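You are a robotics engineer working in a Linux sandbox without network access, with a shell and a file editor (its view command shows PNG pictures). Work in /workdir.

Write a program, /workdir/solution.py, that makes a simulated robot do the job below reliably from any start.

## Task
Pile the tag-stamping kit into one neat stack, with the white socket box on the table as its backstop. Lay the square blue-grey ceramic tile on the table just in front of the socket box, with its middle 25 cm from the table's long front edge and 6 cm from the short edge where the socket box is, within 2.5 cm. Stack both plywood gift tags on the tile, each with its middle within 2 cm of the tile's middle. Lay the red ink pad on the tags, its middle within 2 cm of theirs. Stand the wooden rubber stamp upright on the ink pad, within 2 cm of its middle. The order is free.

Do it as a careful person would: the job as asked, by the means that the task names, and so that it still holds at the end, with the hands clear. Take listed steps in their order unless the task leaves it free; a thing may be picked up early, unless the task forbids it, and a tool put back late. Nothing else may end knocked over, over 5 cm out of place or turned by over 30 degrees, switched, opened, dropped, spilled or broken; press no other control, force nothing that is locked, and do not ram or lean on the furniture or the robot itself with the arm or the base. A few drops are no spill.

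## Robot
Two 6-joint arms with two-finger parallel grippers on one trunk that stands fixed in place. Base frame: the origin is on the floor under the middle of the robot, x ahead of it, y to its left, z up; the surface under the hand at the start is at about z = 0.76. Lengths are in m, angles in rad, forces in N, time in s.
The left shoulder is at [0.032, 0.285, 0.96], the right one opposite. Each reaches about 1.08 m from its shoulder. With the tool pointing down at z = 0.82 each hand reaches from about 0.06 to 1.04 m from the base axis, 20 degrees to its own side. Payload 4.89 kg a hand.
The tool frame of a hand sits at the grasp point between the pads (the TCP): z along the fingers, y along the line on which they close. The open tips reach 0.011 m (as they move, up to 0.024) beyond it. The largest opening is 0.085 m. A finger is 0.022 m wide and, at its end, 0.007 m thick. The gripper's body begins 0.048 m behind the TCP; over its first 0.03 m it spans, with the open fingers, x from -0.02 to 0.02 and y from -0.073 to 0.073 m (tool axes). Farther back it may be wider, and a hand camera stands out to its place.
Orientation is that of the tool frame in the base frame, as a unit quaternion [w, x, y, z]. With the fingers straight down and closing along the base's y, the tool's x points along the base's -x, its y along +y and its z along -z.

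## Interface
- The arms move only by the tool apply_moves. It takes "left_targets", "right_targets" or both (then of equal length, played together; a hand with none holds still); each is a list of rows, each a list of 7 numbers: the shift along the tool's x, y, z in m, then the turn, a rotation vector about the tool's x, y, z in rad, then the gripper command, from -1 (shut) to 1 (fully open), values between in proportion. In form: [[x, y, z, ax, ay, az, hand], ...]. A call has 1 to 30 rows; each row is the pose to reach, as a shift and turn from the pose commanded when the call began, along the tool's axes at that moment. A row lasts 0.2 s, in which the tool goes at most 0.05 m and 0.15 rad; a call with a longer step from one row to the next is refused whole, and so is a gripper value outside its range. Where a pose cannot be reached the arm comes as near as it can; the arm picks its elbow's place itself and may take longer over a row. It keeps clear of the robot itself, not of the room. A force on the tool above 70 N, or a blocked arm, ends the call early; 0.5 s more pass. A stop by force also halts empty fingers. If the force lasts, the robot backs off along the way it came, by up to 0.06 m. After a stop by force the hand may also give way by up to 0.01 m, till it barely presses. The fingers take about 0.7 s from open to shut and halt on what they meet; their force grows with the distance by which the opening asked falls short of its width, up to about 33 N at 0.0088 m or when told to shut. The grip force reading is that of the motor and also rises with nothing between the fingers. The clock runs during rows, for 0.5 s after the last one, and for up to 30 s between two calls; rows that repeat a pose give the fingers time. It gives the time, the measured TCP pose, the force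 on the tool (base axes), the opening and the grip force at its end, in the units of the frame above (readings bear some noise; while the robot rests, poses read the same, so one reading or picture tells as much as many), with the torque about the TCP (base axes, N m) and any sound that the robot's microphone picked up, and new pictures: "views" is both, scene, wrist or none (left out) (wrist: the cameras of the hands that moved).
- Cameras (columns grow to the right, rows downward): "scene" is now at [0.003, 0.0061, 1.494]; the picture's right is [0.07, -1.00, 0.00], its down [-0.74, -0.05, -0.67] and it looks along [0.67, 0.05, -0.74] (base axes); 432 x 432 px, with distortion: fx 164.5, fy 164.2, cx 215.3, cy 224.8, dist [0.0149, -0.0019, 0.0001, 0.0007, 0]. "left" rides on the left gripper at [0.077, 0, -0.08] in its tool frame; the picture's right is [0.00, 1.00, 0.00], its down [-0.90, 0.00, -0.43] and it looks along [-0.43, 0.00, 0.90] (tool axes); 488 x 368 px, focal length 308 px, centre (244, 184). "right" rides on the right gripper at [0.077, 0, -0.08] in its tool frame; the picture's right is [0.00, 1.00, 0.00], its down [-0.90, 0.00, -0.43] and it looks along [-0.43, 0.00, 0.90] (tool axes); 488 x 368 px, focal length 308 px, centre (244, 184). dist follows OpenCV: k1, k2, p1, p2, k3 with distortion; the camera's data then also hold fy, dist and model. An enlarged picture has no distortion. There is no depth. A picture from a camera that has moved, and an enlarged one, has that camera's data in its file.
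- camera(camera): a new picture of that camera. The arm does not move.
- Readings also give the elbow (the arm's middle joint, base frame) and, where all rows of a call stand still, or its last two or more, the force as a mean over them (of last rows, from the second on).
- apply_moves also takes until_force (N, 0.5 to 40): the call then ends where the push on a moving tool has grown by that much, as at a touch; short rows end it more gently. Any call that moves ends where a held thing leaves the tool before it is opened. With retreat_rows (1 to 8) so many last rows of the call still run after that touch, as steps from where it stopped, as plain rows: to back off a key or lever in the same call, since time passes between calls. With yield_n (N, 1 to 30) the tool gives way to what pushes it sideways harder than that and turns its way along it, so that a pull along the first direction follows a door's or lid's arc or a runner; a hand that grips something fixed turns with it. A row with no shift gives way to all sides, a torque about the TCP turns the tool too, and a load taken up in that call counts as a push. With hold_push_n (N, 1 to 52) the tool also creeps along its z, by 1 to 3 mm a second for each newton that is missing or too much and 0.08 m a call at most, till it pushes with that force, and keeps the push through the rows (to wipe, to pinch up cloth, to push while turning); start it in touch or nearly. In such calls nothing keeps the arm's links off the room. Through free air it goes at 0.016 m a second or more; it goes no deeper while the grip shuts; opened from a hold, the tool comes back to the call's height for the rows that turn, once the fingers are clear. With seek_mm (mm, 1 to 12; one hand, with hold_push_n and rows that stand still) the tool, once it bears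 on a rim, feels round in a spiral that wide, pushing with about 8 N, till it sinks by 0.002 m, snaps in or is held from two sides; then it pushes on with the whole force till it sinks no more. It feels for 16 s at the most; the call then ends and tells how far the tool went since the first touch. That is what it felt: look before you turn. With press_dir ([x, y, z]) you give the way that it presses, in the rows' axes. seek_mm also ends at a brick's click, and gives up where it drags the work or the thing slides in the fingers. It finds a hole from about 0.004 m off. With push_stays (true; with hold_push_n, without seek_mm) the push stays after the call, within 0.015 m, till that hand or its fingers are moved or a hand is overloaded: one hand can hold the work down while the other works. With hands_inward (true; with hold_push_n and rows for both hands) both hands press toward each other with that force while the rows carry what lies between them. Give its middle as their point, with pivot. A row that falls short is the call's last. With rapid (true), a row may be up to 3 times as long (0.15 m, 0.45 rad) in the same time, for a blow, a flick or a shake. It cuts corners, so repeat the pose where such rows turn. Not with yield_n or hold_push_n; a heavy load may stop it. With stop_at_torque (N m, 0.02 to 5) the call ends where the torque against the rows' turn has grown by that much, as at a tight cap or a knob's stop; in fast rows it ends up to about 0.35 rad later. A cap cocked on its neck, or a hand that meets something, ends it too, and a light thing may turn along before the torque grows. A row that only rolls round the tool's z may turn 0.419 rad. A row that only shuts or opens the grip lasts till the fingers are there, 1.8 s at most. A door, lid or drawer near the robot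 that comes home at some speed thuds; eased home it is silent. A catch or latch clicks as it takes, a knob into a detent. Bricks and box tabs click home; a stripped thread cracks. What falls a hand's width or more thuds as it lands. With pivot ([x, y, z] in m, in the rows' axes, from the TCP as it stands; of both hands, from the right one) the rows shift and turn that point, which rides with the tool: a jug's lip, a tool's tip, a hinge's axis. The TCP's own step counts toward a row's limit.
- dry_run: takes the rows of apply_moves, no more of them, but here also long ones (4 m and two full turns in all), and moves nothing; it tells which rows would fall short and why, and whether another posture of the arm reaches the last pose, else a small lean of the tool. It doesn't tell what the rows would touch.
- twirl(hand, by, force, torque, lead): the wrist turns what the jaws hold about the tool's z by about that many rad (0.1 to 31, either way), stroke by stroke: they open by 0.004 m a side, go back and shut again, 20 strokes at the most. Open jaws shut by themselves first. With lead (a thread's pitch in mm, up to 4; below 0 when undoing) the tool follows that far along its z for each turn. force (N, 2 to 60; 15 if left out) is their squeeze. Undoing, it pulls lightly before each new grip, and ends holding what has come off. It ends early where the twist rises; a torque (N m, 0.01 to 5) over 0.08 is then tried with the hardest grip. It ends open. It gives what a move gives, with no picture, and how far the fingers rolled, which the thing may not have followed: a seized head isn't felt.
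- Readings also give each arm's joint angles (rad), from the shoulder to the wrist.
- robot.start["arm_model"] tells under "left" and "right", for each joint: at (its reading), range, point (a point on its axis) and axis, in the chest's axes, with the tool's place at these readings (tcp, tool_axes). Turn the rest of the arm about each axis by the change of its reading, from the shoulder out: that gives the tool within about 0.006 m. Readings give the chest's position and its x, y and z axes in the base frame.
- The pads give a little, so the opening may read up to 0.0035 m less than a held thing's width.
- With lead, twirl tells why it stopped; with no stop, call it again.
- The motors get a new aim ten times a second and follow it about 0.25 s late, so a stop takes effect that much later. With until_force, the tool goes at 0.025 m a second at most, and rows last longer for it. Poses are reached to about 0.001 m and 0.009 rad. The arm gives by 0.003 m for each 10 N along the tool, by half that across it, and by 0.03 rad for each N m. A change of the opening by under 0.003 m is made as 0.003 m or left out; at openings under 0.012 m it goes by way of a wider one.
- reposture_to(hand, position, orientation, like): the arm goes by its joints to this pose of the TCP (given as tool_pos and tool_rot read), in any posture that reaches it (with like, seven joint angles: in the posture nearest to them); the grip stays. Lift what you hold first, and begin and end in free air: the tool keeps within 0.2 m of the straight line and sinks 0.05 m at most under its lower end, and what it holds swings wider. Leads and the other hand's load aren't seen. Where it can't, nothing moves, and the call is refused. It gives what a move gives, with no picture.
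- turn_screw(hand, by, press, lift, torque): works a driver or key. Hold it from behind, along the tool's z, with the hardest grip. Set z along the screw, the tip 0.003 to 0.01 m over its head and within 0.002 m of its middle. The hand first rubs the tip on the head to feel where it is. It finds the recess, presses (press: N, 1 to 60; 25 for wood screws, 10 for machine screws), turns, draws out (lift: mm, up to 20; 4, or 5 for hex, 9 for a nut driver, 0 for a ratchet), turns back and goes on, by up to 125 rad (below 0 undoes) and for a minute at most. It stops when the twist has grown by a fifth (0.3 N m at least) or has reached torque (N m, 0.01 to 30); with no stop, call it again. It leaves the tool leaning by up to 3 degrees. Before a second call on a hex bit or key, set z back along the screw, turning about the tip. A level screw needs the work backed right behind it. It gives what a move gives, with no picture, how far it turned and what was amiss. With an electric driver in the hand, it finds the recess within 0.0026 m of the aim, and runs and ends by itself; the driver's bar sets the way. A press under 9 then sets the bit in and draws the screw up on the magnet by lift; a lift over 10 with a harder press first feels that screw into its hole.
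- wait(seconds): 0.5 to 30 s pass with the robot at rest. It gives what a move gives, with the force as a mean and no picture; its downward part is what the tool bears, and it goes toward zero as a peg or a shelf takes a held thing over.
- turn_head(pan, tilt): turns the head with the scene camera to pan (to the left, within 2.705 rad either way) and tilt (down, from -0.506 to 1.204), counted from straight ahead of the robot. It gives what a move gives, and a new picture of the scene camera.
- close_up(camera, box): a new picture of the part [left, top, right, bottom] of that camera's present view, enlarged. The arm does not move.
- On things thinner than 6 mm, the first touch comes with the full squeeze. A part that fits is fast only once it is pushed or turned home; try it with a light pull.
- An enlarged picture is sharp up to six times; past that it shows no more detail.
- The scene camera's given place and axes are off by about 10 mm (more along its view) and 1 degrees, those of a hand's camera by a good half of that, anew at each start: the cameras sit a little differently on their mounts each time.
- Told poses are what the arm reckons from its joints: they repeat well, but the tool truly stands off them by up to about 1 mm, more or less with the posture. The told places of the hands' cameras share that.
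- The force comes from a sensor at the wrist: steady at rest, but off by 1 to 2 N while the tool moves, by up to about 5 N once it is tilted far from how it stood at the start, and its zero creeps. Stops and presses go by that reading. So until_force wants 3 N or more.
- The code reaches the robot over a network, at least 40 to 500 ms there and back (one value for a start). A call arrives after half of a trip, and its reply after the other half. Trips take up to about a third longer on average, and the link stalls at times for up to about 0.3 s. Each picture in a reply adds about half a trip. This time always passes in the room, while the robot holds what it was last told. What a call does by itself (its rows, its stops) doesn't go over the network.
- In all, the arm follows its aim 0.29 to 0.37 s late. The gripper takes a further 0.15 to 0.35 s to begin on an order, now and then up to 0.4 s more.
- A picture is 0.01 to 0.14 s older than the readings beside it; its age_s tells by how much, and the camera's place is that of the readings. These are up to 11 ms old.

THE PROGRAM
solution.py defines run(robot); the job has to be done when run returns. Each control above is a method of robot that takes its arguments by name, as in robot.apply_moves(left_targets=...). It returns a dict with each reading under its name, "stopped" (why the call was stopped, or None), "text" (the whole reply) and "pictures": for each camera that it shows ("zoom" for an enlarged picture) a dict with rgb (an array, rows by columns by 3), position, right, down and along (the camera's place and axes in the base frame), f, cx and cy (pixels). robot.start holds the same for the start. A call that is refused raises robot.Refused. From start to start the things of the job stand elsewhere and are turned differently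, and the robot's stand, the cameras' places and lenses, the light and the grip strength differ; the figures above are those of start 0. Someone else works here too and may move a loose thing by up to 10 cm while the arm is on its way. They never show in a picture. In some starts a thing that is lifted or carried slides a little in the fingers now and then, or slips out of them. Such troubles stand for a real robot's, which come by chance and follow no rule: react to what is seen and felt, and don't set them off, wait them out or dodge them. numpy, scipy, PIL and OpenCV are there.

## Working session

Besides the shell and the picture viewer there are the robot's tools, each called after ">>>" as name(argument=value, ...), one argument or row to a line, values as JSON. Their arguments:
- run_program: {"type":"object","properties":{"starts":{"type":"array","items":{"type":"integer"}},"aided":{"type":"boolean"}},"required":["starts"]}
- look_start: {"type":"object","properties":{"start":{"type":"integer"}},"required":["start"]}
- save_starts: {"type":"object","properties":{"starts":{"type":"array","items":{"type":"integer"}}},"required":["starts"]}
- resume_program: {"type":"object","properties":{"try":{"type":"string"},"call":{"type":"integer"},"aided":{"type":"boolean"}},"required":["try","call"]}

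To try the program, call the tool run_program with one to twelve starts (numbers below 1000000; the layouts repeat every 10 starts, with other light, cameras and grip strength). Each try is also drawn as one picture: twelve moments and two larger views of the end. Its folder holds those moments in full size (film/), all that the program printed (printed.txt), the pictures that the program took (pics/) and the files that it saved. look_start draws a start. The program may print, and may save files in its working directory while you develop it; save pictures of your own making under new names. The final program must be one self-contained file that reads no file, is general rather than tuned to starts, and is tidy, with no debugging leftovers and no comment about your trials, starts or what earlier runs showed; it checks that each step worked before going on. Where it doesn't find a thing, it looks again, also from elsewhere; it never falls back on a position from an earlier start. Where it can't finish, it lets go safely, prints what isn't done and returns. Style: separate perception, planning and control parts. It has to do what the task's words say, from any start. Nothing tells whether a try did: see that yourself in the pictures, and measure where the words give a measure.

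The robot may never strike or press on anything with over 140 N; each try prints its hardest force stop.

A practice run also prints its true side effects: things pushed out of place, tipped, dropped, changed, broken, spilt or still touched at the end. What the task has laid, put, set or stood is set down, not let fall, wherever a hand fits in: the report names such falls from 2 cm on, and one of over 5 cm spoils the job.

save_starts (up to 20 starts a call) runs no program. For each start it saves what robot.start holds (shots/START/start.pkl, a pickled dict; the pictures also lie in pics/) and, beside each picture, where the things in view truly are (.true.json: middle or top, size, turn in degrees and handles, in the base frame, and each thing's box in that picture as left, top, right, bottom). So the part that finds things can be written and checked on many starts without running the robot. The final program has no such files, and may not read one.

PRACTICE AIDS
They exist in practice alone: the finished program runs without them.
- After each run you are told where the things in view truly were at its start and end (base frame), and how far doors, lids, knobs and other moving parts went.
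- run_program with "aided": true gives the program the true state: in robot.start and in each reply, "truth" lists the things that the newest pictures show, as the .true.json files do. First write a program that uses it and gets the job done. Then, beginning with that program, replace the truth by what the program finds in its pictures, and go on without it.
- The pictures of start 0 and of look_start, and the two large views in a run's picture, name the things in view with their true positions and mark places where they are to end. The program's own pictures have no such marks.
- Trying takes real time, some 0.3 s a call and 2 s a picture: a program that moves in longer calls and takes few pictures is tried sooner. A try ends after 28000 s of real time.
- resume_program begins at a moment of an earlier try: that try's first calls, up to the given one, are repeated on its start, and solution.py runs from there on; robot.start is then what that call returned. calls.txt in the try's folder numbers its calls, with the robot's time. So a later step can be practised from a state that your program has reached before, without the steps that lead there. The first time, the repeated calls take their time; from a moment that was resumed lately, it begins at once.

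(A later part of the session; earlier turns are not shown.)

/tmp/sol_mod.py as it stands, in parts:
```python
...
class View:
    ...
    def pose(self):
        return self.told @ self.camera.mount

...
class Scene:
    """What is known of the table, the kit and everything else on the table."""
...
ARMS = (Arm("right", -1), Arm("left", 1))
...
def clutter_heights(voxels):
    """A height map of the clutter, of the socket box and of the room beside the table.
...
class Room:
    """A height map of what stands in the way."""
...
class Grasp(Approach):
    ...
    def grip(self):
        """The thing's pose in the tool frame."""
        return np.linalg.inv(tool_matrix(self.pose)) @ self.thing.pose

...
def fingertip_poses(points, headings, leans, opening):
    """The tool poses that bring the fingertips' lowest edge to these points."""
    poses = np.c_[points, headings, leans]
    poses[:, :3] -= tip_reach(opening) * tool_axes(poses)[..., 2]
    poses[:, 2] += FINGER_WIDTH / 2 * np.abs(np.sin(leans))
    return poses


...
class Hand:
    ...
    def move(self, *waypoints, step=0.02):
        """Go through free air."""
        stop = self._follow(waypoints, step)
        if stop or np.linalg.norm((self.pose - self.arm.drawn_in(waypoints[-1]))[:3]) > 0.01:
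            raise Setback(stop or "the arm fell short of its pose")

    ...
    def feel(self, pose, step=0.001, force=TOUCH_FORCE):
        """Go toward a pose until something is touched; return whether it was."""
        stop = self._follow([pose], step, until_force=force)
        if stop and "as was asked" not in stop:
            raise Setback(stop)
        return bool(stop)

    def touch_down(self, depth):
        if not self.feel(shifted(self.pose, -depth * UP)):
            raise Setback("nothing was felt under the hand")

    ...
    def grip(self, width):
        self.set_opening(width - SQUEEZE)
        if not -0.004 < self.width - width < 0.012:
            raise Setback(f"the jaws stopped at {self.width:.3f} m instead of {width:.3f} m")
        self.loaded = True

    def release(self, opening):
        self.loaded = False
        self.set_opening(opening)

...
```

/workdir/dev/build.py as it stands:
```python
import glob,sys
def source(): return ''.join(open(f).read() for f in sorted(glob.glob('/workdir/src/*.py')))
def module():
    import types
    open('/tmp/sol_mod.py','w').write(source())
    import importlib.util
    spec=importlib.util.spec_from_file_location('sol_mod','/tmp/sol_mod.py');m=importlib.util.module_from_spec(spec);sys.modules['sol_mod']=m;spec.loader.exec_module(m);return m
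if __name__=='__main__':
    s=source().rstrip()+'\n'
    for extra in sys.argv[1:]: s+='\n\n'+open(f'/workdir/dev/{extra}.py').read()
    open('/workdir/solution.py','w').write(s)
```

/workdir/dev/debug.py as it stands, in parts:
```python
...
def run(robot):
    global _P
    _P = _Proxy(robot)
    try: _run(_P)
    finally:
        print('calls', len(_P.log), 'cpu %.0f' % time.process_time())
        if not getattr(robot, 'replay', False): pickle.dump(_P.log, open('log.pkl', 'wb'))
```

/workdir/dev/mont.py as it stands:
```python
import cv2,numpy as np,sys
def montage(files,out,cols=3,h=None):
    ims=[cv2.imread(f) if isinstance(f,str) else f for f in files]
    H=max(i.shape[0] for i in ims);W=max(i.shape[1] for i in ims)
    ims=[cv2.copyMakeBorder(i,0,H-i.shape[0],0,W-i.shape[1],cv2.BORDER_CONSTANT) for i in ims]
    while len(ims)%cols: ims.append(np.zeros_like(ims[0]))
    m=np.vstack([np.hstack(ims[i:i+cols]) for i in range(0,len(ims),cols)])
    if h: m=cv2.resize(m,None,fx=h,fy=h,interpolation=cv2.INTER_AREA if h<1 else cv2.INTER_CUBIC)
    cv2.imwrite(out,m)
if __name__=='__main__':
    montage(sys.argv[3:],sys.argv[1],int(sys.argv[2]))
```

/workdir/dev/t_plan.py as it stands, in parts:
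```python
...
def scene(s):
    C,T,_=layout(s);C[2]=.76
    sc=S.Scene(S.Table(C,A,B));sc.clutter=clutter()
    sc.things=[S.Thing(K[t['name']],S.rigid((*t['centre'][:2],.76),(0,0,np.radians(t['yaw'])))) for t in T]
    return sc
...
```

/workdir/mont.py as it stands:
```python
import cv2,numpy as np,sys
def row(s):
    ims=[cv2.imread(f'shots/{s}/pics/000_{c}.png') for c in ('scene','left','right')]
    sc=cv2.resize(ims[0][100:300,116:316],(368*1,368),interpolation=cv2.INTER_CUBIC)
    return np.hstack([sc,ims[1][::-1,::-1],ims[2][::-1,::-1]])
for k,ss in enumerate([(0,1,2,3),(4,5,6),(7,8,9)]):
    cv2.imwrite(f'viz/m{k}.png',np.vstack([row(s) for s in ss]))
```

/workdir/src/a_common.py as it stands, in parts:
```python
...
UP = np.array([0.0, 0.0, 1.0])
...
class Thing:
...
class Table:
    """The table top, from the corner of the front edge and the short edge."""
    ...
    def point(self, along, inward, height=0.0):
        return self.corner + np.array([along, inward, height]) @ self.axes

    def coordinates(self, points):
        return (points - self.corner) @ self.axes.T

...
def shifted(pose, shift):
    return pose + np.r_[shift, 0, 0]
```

>>> run_program(
  starts=[5],
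  aided=true,
)

```text
start 5: the program ran to its end; ended at 318 s after 151 calls; force stops 0; side effects: none; picture: runs/006_start5/film.png
truly, at the start (base frame, m): drip tile middle [0.743, 0.021, 0.763], turned -135.0 degrees; craft table top top [1.283, 0.131, 0.76], turned -135.0 degrees; plywood gift tag middle [0.689, -0.115, 0.761], turned -135.0 degrees; plywood gift tag middle [0.602, -0.075, 0.761], turned -135.0 degrees; ink pad middle [0.823, 0.106, 0.767], turned -135.0 degrees; rubber stamp middle [0.907, -0.111, 0.792], turned -135.0 degrees; glue gun plug middle [0.792, -0.297, 0.803], turned -135.0 degrees; glue gun cord middle [0.944, -0.348, 0.768]
truly, at the end (base frame, m): drip tile middle [0.719, -0.226, 0.763], turned 135.0 degrees; craft table top top [1.283, 0.131, 0.76], turned -135.0 degrees; plywood gift tag middle [0.719, -0.227, 0.77], turned 135.0 degrees; ink pad middle [0.71, -0.218, 0.779], turned 144.0 degrees; rubber stamp middle [0.711, -0.217, 0.819], turned 136.0 degrees; pencil middle [0.414, -0.725, 0.824], turned -132.0 degrees; foam bud middle [0.428, -0.802, 0.839], turned -135.0 degrees; foam bud tray middle [0.446, -0.856, 0.835], turned -135.0 degrees
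truly, parts that move: glue gun switch turns from -12 (shut) to 12 (open) degrees: 12 at the start, 12 to 12 on the way, 12 at the end; glue gun trigger slides from 0 (shut) to 10 (open) mm: -0 at the start, -0 to -0 on the way, -0 at the end
survey z 0.7597 site [0.048 0.241] corner [ 0.5129 -0.0919] tile(0.242 0.082 0.003) e[-1  1  0],0 t0 |  tag(0.107 0.140 0.001) e[-1  0  0],0 t0 |  tag(0.074 0.050 0.001) e[-2  0  0],0 t0 |  pad(0.360 0.078 0.007) e[-1  2  0],0 t0 | tamp(0.265 0.292 0.032) e[0 1 0],-1 t0
  #27  tag e[ 0 -1  0],0 t0 |  tag e[-2  0  0],0 t0
#28 carry right gift tag (0.107 0.142 0.001) h45 l0 o68 off-0 -> (0.180 0.190 0.001) h45 z0.016
  #34 in hand [ 1.1 -0.7 -2.4] -0.0 e[-1 -2  2],0 t1
  down dz 0.6
  #39 tile e[0 2 0],0 t0 |  tag e[-1  0  0],0 t0 |  tag e[-2  0  0],1 t0 | tamp e[-1 -1  0],-1 t0
  #42 tile e[ 0 -1  0],0 t0 |  tag e[ 1 -1  0],0 t0 |  pad e[1 2 0],0 t0
#43 carry right tile (0.242 0.084 0.003) h45 l0 o85 off0 -> STACK(0.048 0.241 0.003) h-45 z0.016
  #49 in hand [-0.7 -1.6 -0.6] 0.0 e[-1 -1  0],0 t0
  down dz 0.2
  #57 tile e[-2  0  0],-0 t0 |  tag e[-1  2  0],0 t0
  #60  tag e[ 0 -1  0],1 t0
#61 carry right gift tag (0.180 0.190 0.001) h46 l0 o68 off0 -> STACK(0.049 0.240 0.007) h-45 z0.018
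  #67 in hand [ 0.4 -1.4 -2.3] 0.0 e[-2  0  2],-0 t0
  down dz 0.5
  #75 tile e[-1 -1  0],-0 t0 |  tag e[-2  1  0],0 t0
  #78  tag e[ 0 -1  0],-0 t0
#79 carry right gift tag (0.074 0.051 0.001) h45 l0 o68 off0 -> STACK(0.049 0.240 0.010) h-45 z0.021
  #85 in hand [ 0.9 -1.4 -2.4] 0.0 e[-3  0  3],0 t0
  down dz 0.4
  #93 tile e[-1  0  0],-0 t0 |  tag e[-2  1  0],-0 t0
  #96  pad e[0 0 0],0 t0
#97 carry right ink pad (0.359 0.080 0.007) h45 l5 o78 off0 -> STACK(0.049 0.240 0.019) h-45 z0.024
  #103 in hand [-0.6 -1.7 -0.6] -1.0 e[-2 -1  1],0 t0
  down dz 0.3
  #111 tile e[-1 -1  0],0 t0 |  pad MOVED 10 to (0.048 0.229 0.019) e[-1 -1  0],-0 t0
  #114 tamp e[0 0 0],1 t0
  #132 tamp e[1 1 0],-2 t0
#135 carry right stamp (0.266 0.293 0.032) h43 l0 o44 off0 -> STACK(0.048 0.229 0.059) h-45 z0.090
  #141 in hand [ 2.7 -1.8 -0.6] -1.0 e[-3  0  1],-1 t0
  down dz 0.1
  #149 tile e[-1 -1  0],-0 t0 |  pad e[-1 -1  0],1 t0 | tamp e[-1  1  0],4 t0
The kit is stacked.
calls 152 cpu 34
```

View /workdir/runs/006_start5/film.png

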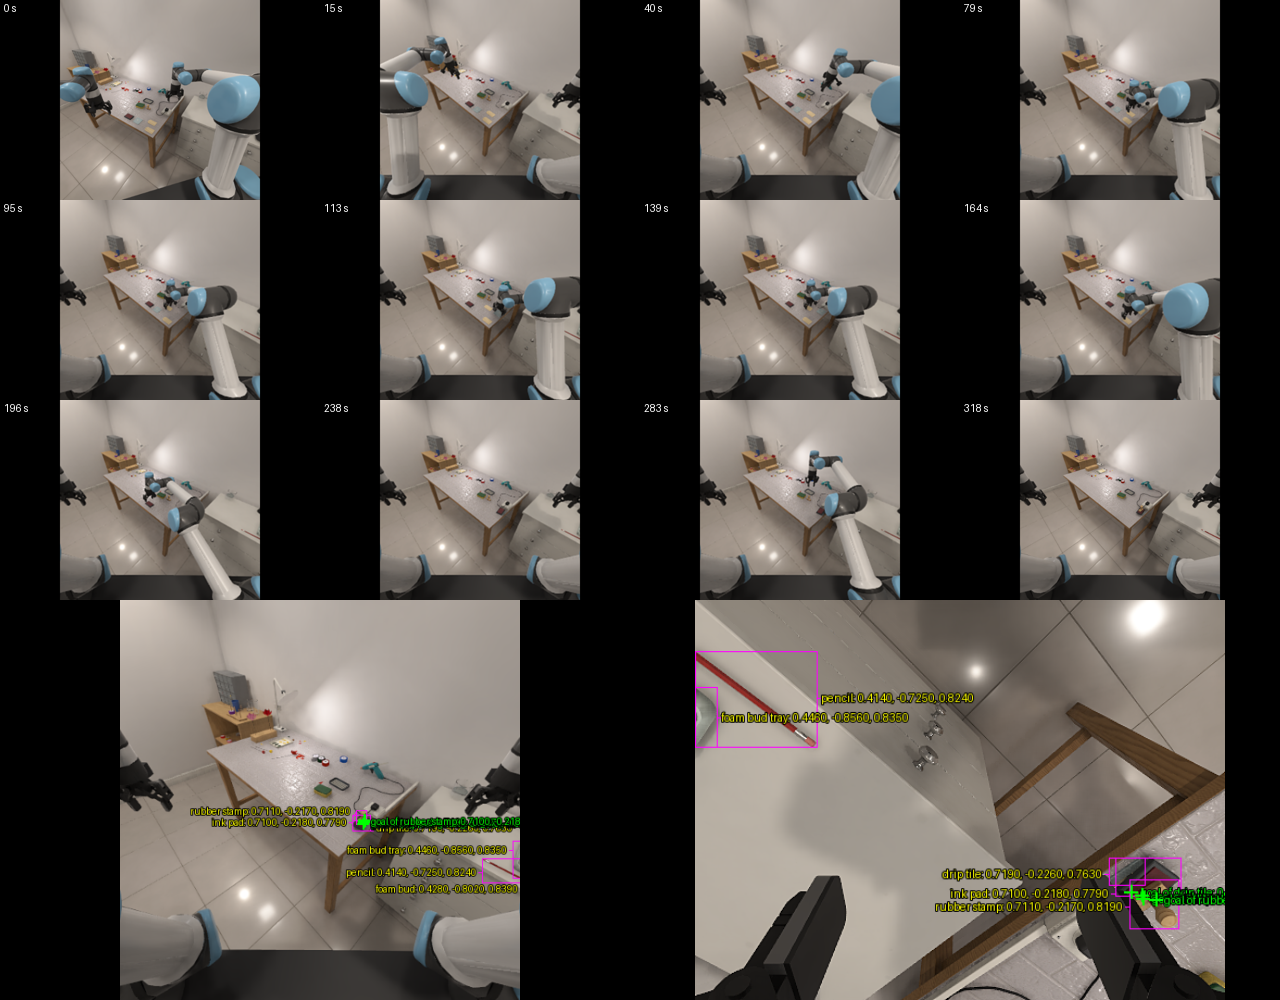

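```bash
cd /workdir && cat > dev/lg.py <<'E'
import pickle,sys,cv2,numpy as np
sys.path.insert(0,'dev')
from mont import montage
def load(run): return pickle.load(open(f'runs/{run}/log.pkl','rb'))
if __name__=='__main__':
    L=load(sys.argv[1]); ims=[]
    if len(sys.argv)<4:
        print([(i,list(e['r']['pictures'])[0]) for i,e in enumerate(L) if e['r'].get('pictures')]);sys.exit()
    for i in map(int,sys.argv[3].split(',')):
        for c,p in L[i]['r']['pictures'].items():
            im=np.ascontiguousarray(p['rgb'][:,:,::-1]); cv2.putText(im,f"{i}",(5,15),0,.5,(0,255,0)); ims.append(im)
    montage(ims,'viz/a.png',int(sys.argv[2]))
E
python3 dev/lg.py 006_start5; python3 dev/lg.py 006_start5 3 49,57,67,75,93,103,111,141,149
```

```text
Traceback (most recent call last):
  File "/workdir/dev/lg.py", line 6, in <module>
    L=load(sys.argv[1]); ims=[]
  File "/workdir/dev/lg.py", line 4, in load
    def load(run): return pickle.load(open(f'runs/{run}/log.pkl','rb'))
                                      ~~~~^^^^^^^^^^^^^^^^^^^^^^^^^^^^
FileNotFoundError: [Errno 2] No such file or directory: 'runs/006_start5/log.pkl'
Traceback (most recent call last):
  File "/workdir/dev/lg.py", line 6, in <module>
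    L=load(sys.argv[1]); ims=[]
  File "/workdir/dev/lg.py", line 4, in load
    def load(run): return pickle.load(open(f'runs/{run}/log.pkl','rb'))
                                      ~~~~^^^^^^^^^^^^^^^^^^^^^^^^^^^^
FileNotFoundError: [Errno 2] No such file or directory: 'runs/006_start5/log.pkl'
```

View /workdir/viz/a.png

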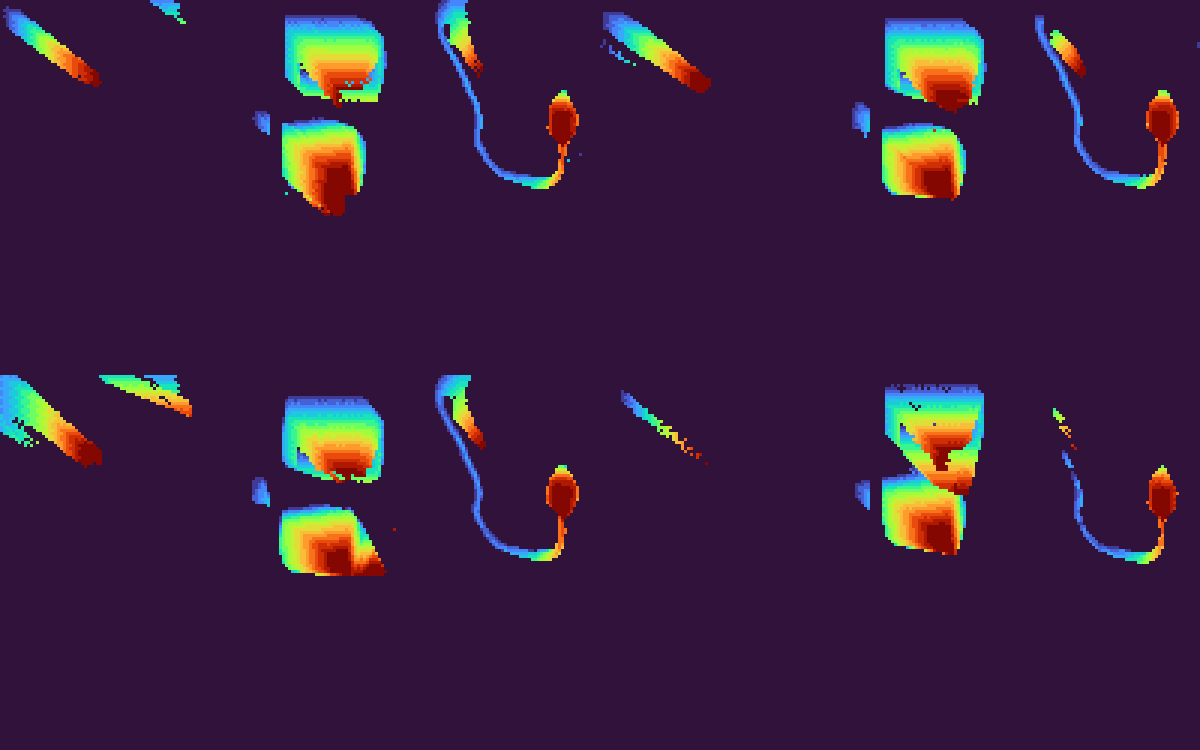

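```bash
cd /workdir && ls runs/006_start5 runs/006_start5/pics | grep -v json | tr '\n' ' '; sed -i "s/if not getattr(robot, 'replay', False):/if type(robot).__name__ != 'Replay':/" dev/debug.py; head -40 runs/006_start5/calls.txt | cut -c1-150
```

```text
runs/006_start5: calls.txt film film.png pics printed.txt scene.pkl solution.py  runs/006_start5/pics: 000_left.png 000_right.png 000_scene.png 004_scene.png 005_zoom.png 006_zoom.png 009_left.png 011_left.png 015_left.png 020_right.png 023_right.png 025_right.png 028_right.png 034_zoom.png 035_right.png 044_right.png 050_right.png 053_zoom.png 054_right.png 063_right.png 072_right.png 075_zoom.png 076_right.png 084_right.png 094_right.png 097_zoom.png 098_right.png 106_right.png 115_right.png 118_zoom.png 119_right.png 127_right.png 136_right.png 138_zoom.png 139_right.png 143_left.png 145_left.png 149_left.png 153_right.png 156_right.png 158_right.png 160_right.png 171_right.png 179_right.png 182_zoom.png 1 2.9 s apply_moves
2 5.8 s apply_moves
3 7.0 s turn_head
4 7.2 s close_up
5 11.0 s close_up
6 14.8 s apply_moves
7 14.9 s camera
8 18.7 s apply_moves
9 18.8 s camera
10 24.4 s apply_moves
11 26.3 s apply_moves
12 26.4 s camera
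13 32.0 s apply_moves
14 33.1 s apply_moves
15 36.4 s apply_moves
16 36.5 s camera
17 39.7 s apply_moves
18 39.8 s camera
19 44.2 s apply_moves
20 44.2 s camera
21 48.5 s apply_moves
22 48.5 s camera
23 66.3 s apply_moves
24 71.2 s apply_moves
25 78.6 s apply_moves
26 78.7 s close_up
27 79.1 s camera
28 80.6 s apply_moves
29 82.1 s apply_moves
30 84.4 s apply_moves
31 85.3 s apply_moves
32 87.4 s apply_moves
33 89.5 s apply_moves
34 89.6 s camera
35 90.7 s apply_moves
36 93.4 s apply_moves
37 95.4 s apply_moves
38 97.5 s apply_moves
39 97.5 s camera
40 100.4 s apply_moves
```

```bash
cd /workdir && cat > dev/pp.py <<'E'
import sys,glob,cv2
from mont import montage
ims=[]
for n in sys.argv[3].split(','):
    for f in glob.glob(f'runs/{sys.argv[1]}/pics/{int(n):03d}_*.png'):
        im=cv2.imread(f);cv2.putText(im,n,(5,15),0,.5,(0,255,0));ims.append(im)
montage(ims,'viz/a.png',int(sys.argv[2]))
E
ls runs/006_start5/pics | grep png | tail -8 | tr '\n' ' '; python3 dev/pp.py 006_start5 3 63,72,84,94,115,127,136,139,179
```

```text
149_left.png 153_right.png 156_right.png 158_right.png 160_right.png 171_right.png 179_right.png 182_zoom.png 
```

View /workdir/viz/a.png

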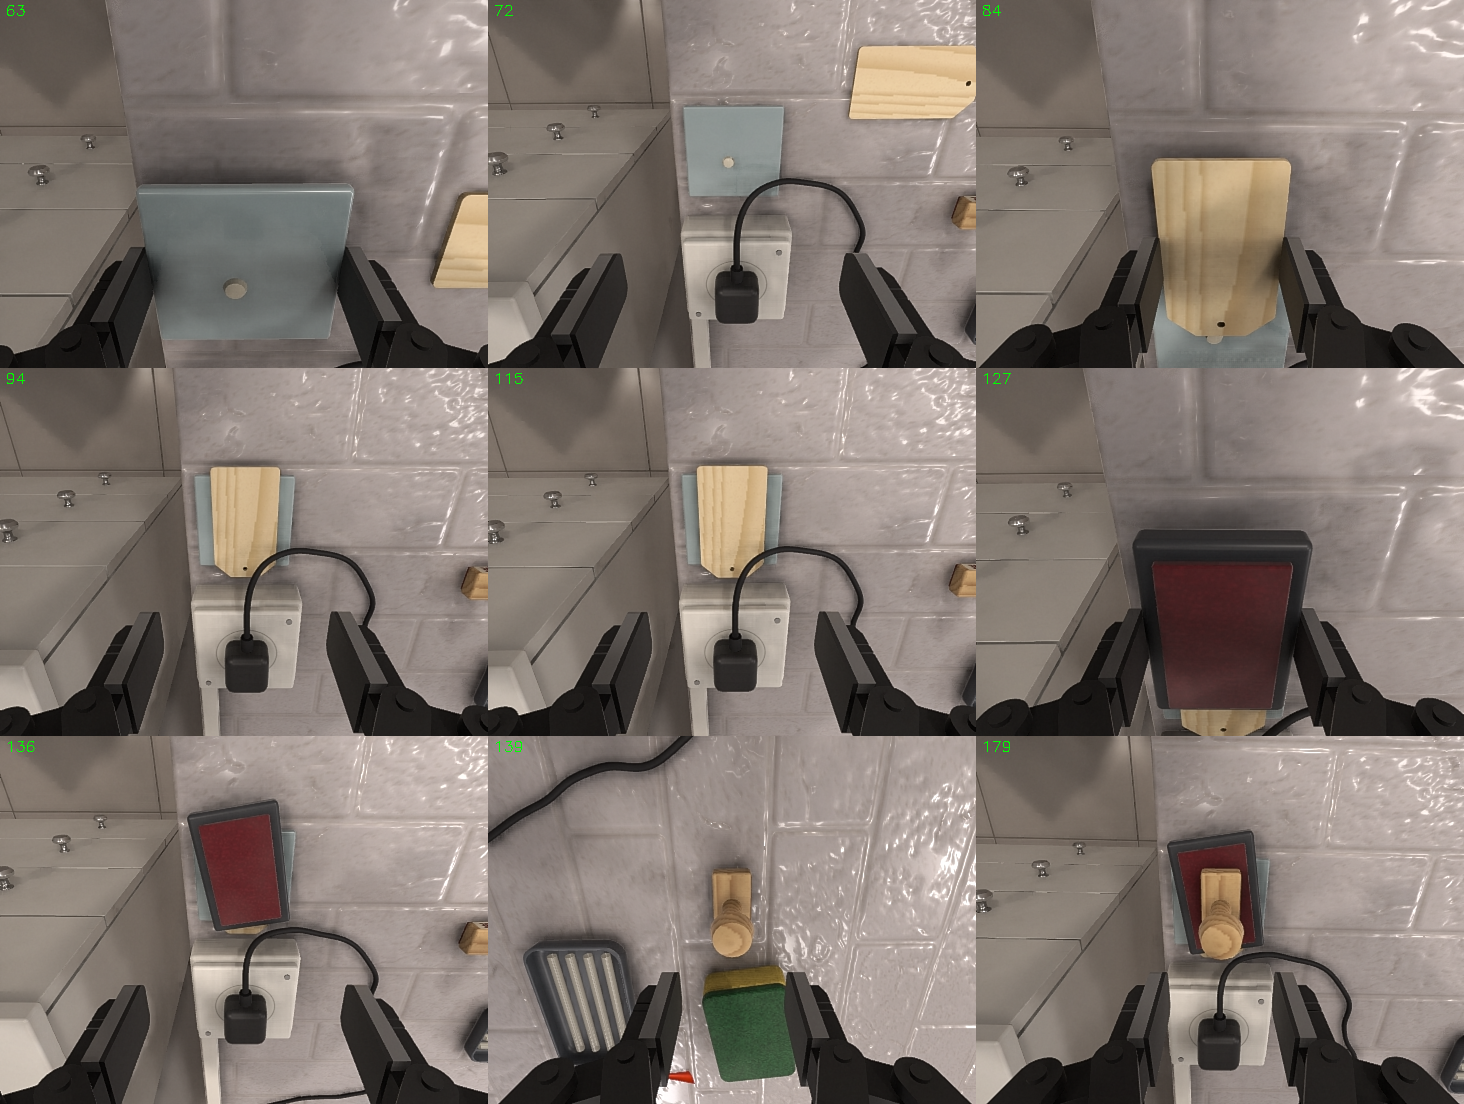

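```bash
cd /workdir && python3 dev/lg.py 005_start9; python3 dev/lg.py 005_start9 3 2,4,6,8,10,12,14,13,15
```

```text
[(0, 'scene'), (1, 'right'), (2, 'right'), (3, 'right'), (4, 'right'), (5, 'right'), (6, 'right'), (7, 'right'), (8, 'right'), (9, 'right'), (10, 'right'), (11, 'right'), (12, 'right'), (13, 'right'), (14, 'right'), (15, 'right'), (16, 'right'), (17, 'right'), (18, 'right'), (19, 'scene'), (20, 'zoom'), (21, 'left'), (22, 'left'), (23, 'left'), (24, 'zoom'), (25, 'left'), (26, 'left')]
```

View /workdir/viz/a.png

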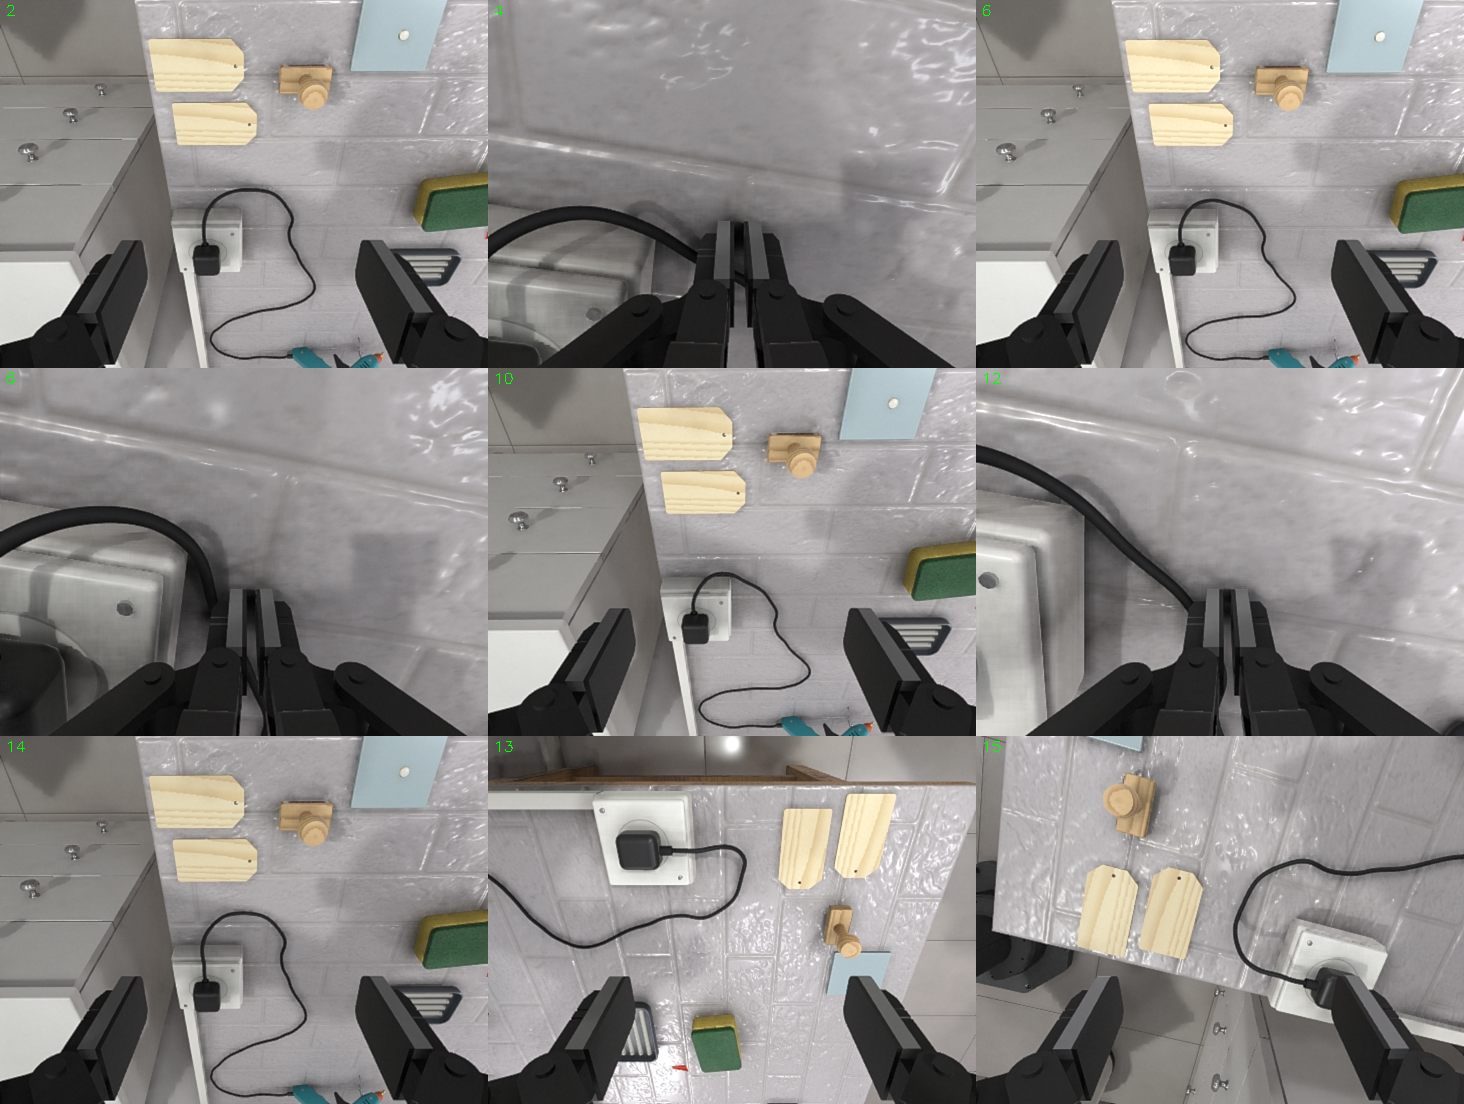

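```bash
cd /workdir && sed -n 100,112p runs/006_start5/calls.txt && cat > dev/e4.py <<'E'
def run(robot):
    A = np.array([1, 1, 0]) / 2 ** .5; B = np.array([1, -1, 0]) / 2 ** .5
    C = np.array([1.283, 0.131, 0.76]) - .7 * A - .385 * B
    T = Table(C, A, B)
    hand = Hand(robot, ARMS[0]); hand.opening = .048; hand.loaded = True
    lean = hand.pose[4]; h = -np.pi / 4
    def at(a, b, z): return fingertip_poses([T.point(a, b, z)], [h], [lean], .06)[0]
    def truth(tag):
        r = robot.camera(camera='right')
        print(tag, [(t['name'][-4:], (T.coordinates(np.array(t['centre'])) * 1000).round().tolist(), t['yaw'], t['tilt']) for t in r['truth'] if t['name'] in ('ink pad', 'plywood gift tag', 'drip tile')])
        t = [t for t in r['truth'] if t['name'] == 'ink pad'][0]
        return T.coordinates(np.array(t['centre'])), np.radians(t['yaw'])
    truth('begin')
    z = .0135
    for a, b, side in ((.048, .241, .031), (.044, .237, .031), (.048, .241, .037), (.044, .234, .044), (.048, .241, .031)):
        hand.move(at(side, b - .04, z + .007)); hand.touch_down(.02)
        zz = hand.pose[2] - at(0, 0, 0)[2]
        hand.move(at(side, b - .04, zz + .0025))
        hand.feel(at(side, b, zz + .0025), step=.004, force=5)
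        hand.feel(at(a, b, zz + .0025), step=.003, force=5)
        hand.touch_down(.02)
        truth('held %s %s %s' % (a, b, side))
        hand.release(.078)
        hand.move(shifted(hand.pose, .1 * UP)); robot.wait(seconds=10)
        p, yaw = truth('   free')
        hand.move(at(p[0], p[1], z + .02)); hand.move(at(p[0], p[1], z))
        hand.grip(.06)
        hand.move(at(p[0], p[1], z + .003), at(p[0], .18, z + .003), step=.005); robot.wait(seconds=2)
E
python3 dev/build.py e4
```

```text
100 203.9 s apply_moves
101 206.0 s apply_moves
102 210.8 s apply_moves
103 210.9 s camera
104 212.4 s apply_moves
105 215.1 s apply_moves
106 216.0 s apply_moves
107 218.7 s apply_moves
108 220.2 s apply_moves
109 222.5 s apply_moves
110 224.4 s apply_moves
111 224.5 s camera
112 231.8 s apply_moves
```

>>> resume_program(
  try="006_start5",
  call=102,
  aided=true,
)

```text
start 5: the program ran to its end; ended at 395 s after 81 calls; force stops 0; side effects: ink pad is still touched; picture: runs/007_start5/film.png
truly, at the start (base frame, m): drip tile middle [0.743, 0.021, 0.763], turned -135.0 degrees; craft table top top [1.283, 0.131, 0.76], turned -135.0 degrees; plywood gift tag middle [0.689, -0.115, 0.761], turned -135.0 degrees; plywood gift tag middle [0.602, -0.075, 0.761], turned -135.0 degrees; ink pad middle [0.823, 0.106, 0.767], turned -135.0 degrees; rubber stamp middle [0.907, -0.111, 0.792], turned -135.0 degrees; glue gun plug middle [0.792, -0.297, 0.803], turned -135.0 degrees; glue gun cord middle [0.944, -0.348, 0.768]
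truly, at the end (base frame, m): drip tile middle [0.719, -0.226, 0.763], turned 135.0 degrees; craft table top top [1.283, 0.131, 0.76], turned -135.0 degrees; plywood gift tag middle [0.72, -0.227, 0.767], turned 135.0 degrees; plywood gift tag middle [0.72, -0.227, 0.77], turned 135.0 degrees; ink pad middle [0.676, -0.186, 0.783], turned 140.0 degrees; rubber stamp middle [0.907, -0.111, 0.792], turned -135.0 degrees; glue gun cord middle [0.953, -0.352, 0.767]; sponge middle [0.973, -0.025, 0.776]; glue stick tray middle [1.058, -0.131, 0.768], turned -135.0 degrees
begin [('tile', [49.0, 239.0, 3.0], 135.0, 0), (' tag', [49.0, 240.0, 7.0], 135.0, 0), (' tag', [48.0, 239.0, 10.0], 135.0, 0), (' pad', [47.0, 179.0, 29.0], 134.0, 0)]
held 0.048 0.241 0.031 [('tile', [49.0, 239.0, 3.0], 135.0, 0), (' tag', [49.0, 240.0, 7.0], 135.0, 0), (' tag', [48.0, 239.0, 10.0], 135.0, 0), (' pad', [47.0, 241.0, 19.0], 134.0, 0)]
   free [('tile', [49.0, 239.0, 3.0], 135.0, 0), (' tag', [49.0, 240.0, 7.0], 135.0, 0), (' tag', [48.0, 239.0, 10.0], 135.0, 0), (' pad', [47.0, 241.0, 19.0], 134.0, 0)]
held 0.044 0.237 0.031 [('tile', [49.0, 239.0, 3.0], 135.0, 0), (' tag', [49.0, 240.0, 7.0], 135.0, 0), (' tag', [48.0, 239.0, 10.0], 135.0, 0), (' pad', [44.0, 237.0, 19.0], 135.0, 0)]
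   free [('tile', [49.0, 239.0, 3.0], 135.0, 0), (' tag', [49.0, 240.0, 7.0], 135.0, 0), (' tag', [48.0, 239.0, 10.0], 135.0, 0), (' pad', [44.0, 237.0, 19.0], 135.0, 0)]
held 0.048 0.241 0.037 [('tile', [49.0, 239.0, 3.0], 135.0, 0), (' tag', [49.0, 240.0, 7.0], 135.0, 0), (' tag', [49.0, 240.0, 10.0], 135.0, 0), (' pad', [48.0, 242.0, 19.0], 135.0, 0)]
   free [('tile', [49.0, 239.0, 3.0], 135.0, 0), (' tag', [49.0, 240.0, 7.0], 135.0, 0), (' tag', [49.0, 240.0, 10.0], 135.0, 0), (' pad', [48.0, 242.0, 19.0], 135.0, 0)]
held 0.044 0.234 0.044 [('tile', [49.0, 239.0, 3.0], 135.0, 0), (' tag', [49.0, 240.0, 8.0], 135.0, 0), (' tag', [49.0, 240.0, 10.0], 135.0, 0), (' pad', [44.0, 234.0, 19.0], 135.0, 1)]
   free [('tile', [49.0, 239.0, 3.0], 135.0, 0), (' tag', [49.0, 240.0, 7.0], 135.0, 0), (' tag', [49.0, 240.0, 10.0], 135.0, 0), (' pad', [44.0, 228.0, 19.0], 140.0, 0)]
held 0.048 0.241 0.031 [('tile', [49.0, 239.0, 3.0], 135.0, 0), (' tag', [49.0, 240.0, 7.0], 135.0, 0), (' tag', [49.0, 240.0, 10.0], 135.0, 0), (' pad', [48.0, 242.0, 19.0], 140.0, 0)]
   free [('tile', [49.0, 239.0, 3.0], 135.0, 0), (' tag', [49.0, 240.0, 7.0], 135.0, 0), (' tag', [49.0, 240.0, 10.0], 135.0, 0), (' pad', [47.0, 241.0, 19.0], 140.0, 0)]
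```

```bash
cd /workdir && n=$(ls runs/007_start5/pics | grep right.png | cut -c1-3 | sed 's/^0*//' | tr '\n' ','); echo $n; python3 dev/pp.py 007_start5 3 $(echo $n | cut -d, -f3-11)
```

```text
129,137,142,155,160,173,178,191,195,209,213,
```

View /workdir/viz/a.png

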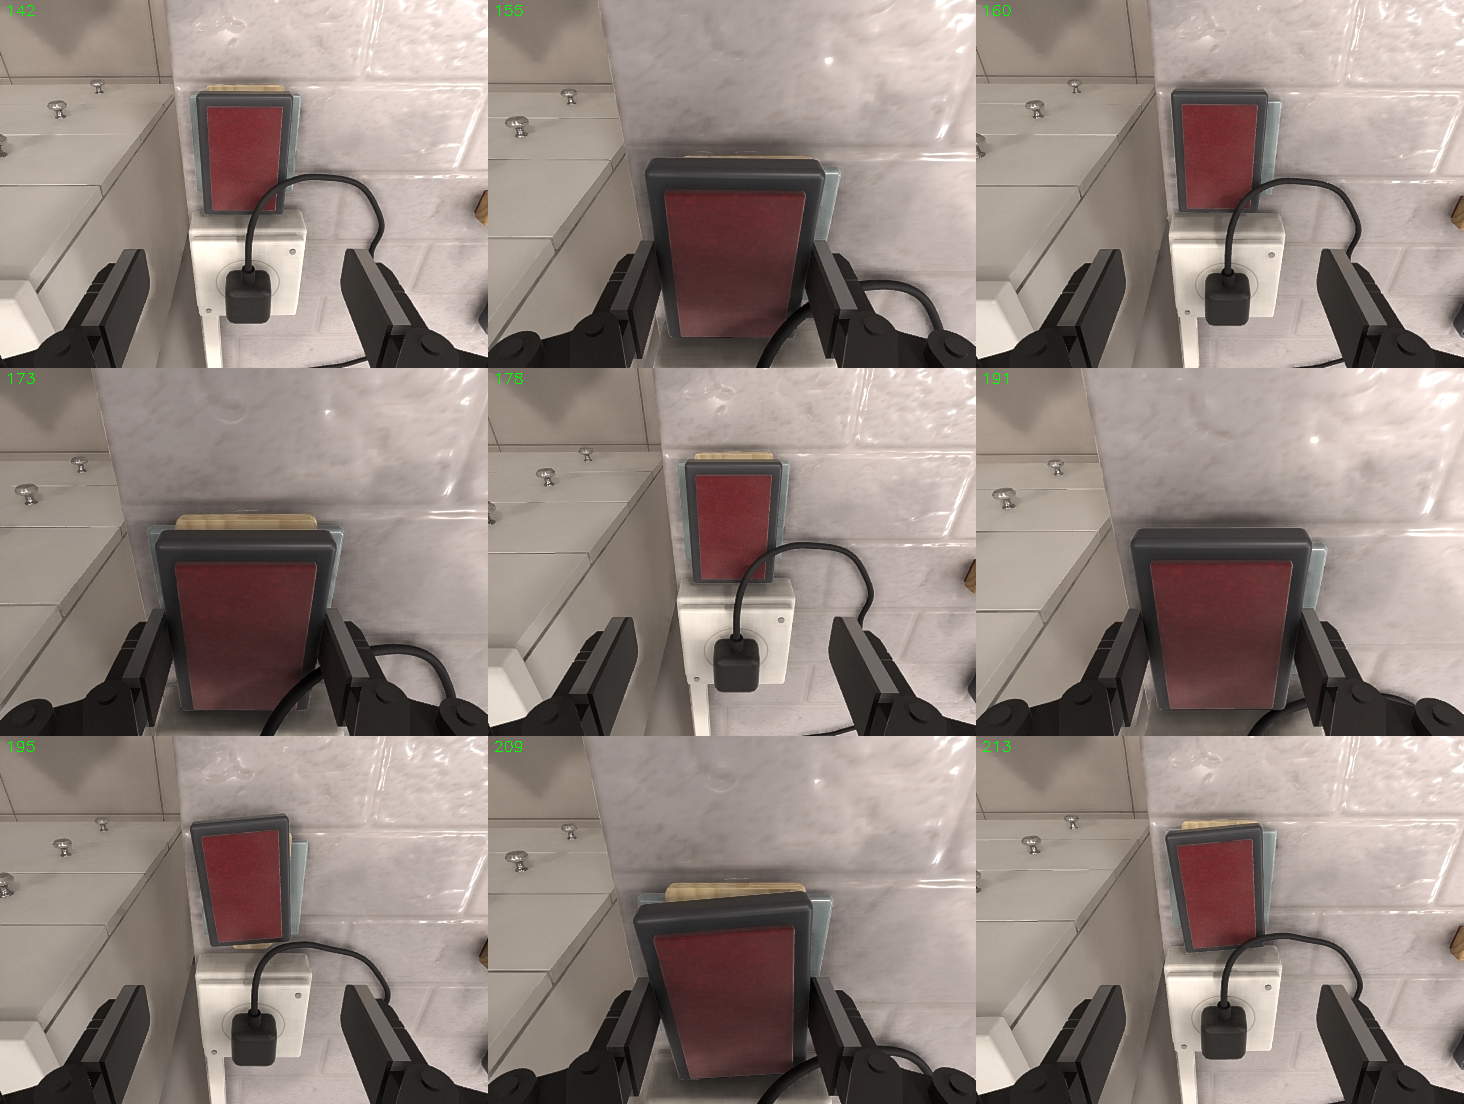

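```bash
cd /workdir && cat > dev/sc.py <<'E'
import sys,pickle,numpy as np,cv2
from build import module
from mont import montage
S=module()
def load(run):
    tb,cl,th,cams=pickle.load(open(f'runs/{run}/scene.pkl','rb'))
    sc=S.Scene(S.Table(**tb));sc.clutter=cl
    K={k.name:k for k in S.LAYERS};sc.things=[S.Thing(K[n],p) for n,p in th]
    return sc
def draw(sc):
    h=S.Room(sc.table,sc.things,S.clutter_heights(sc.clutter))._maps[0][60:760,80:560]
    return np.ascontiguousarray(cv2.applyColorMap(np.clip(h/0.075*255,0,255).astype('u1'),cv2.COLORMAP_TURBO).transpose(1,0,2)[::-1,::-1])
if __name__=='__main__':
    montage([draw(load(r)) for r in sys.argv[1:]],'viz/a.png',2)
E
python3 dev/sc.py 006_start5; python3 dev/pp.py 006_start5 3 9,11,15,20,23,25 ; cp viz/a.png viz/b.png;  python3 dev/sc.py 006_start5
```

```text
(no output)
```

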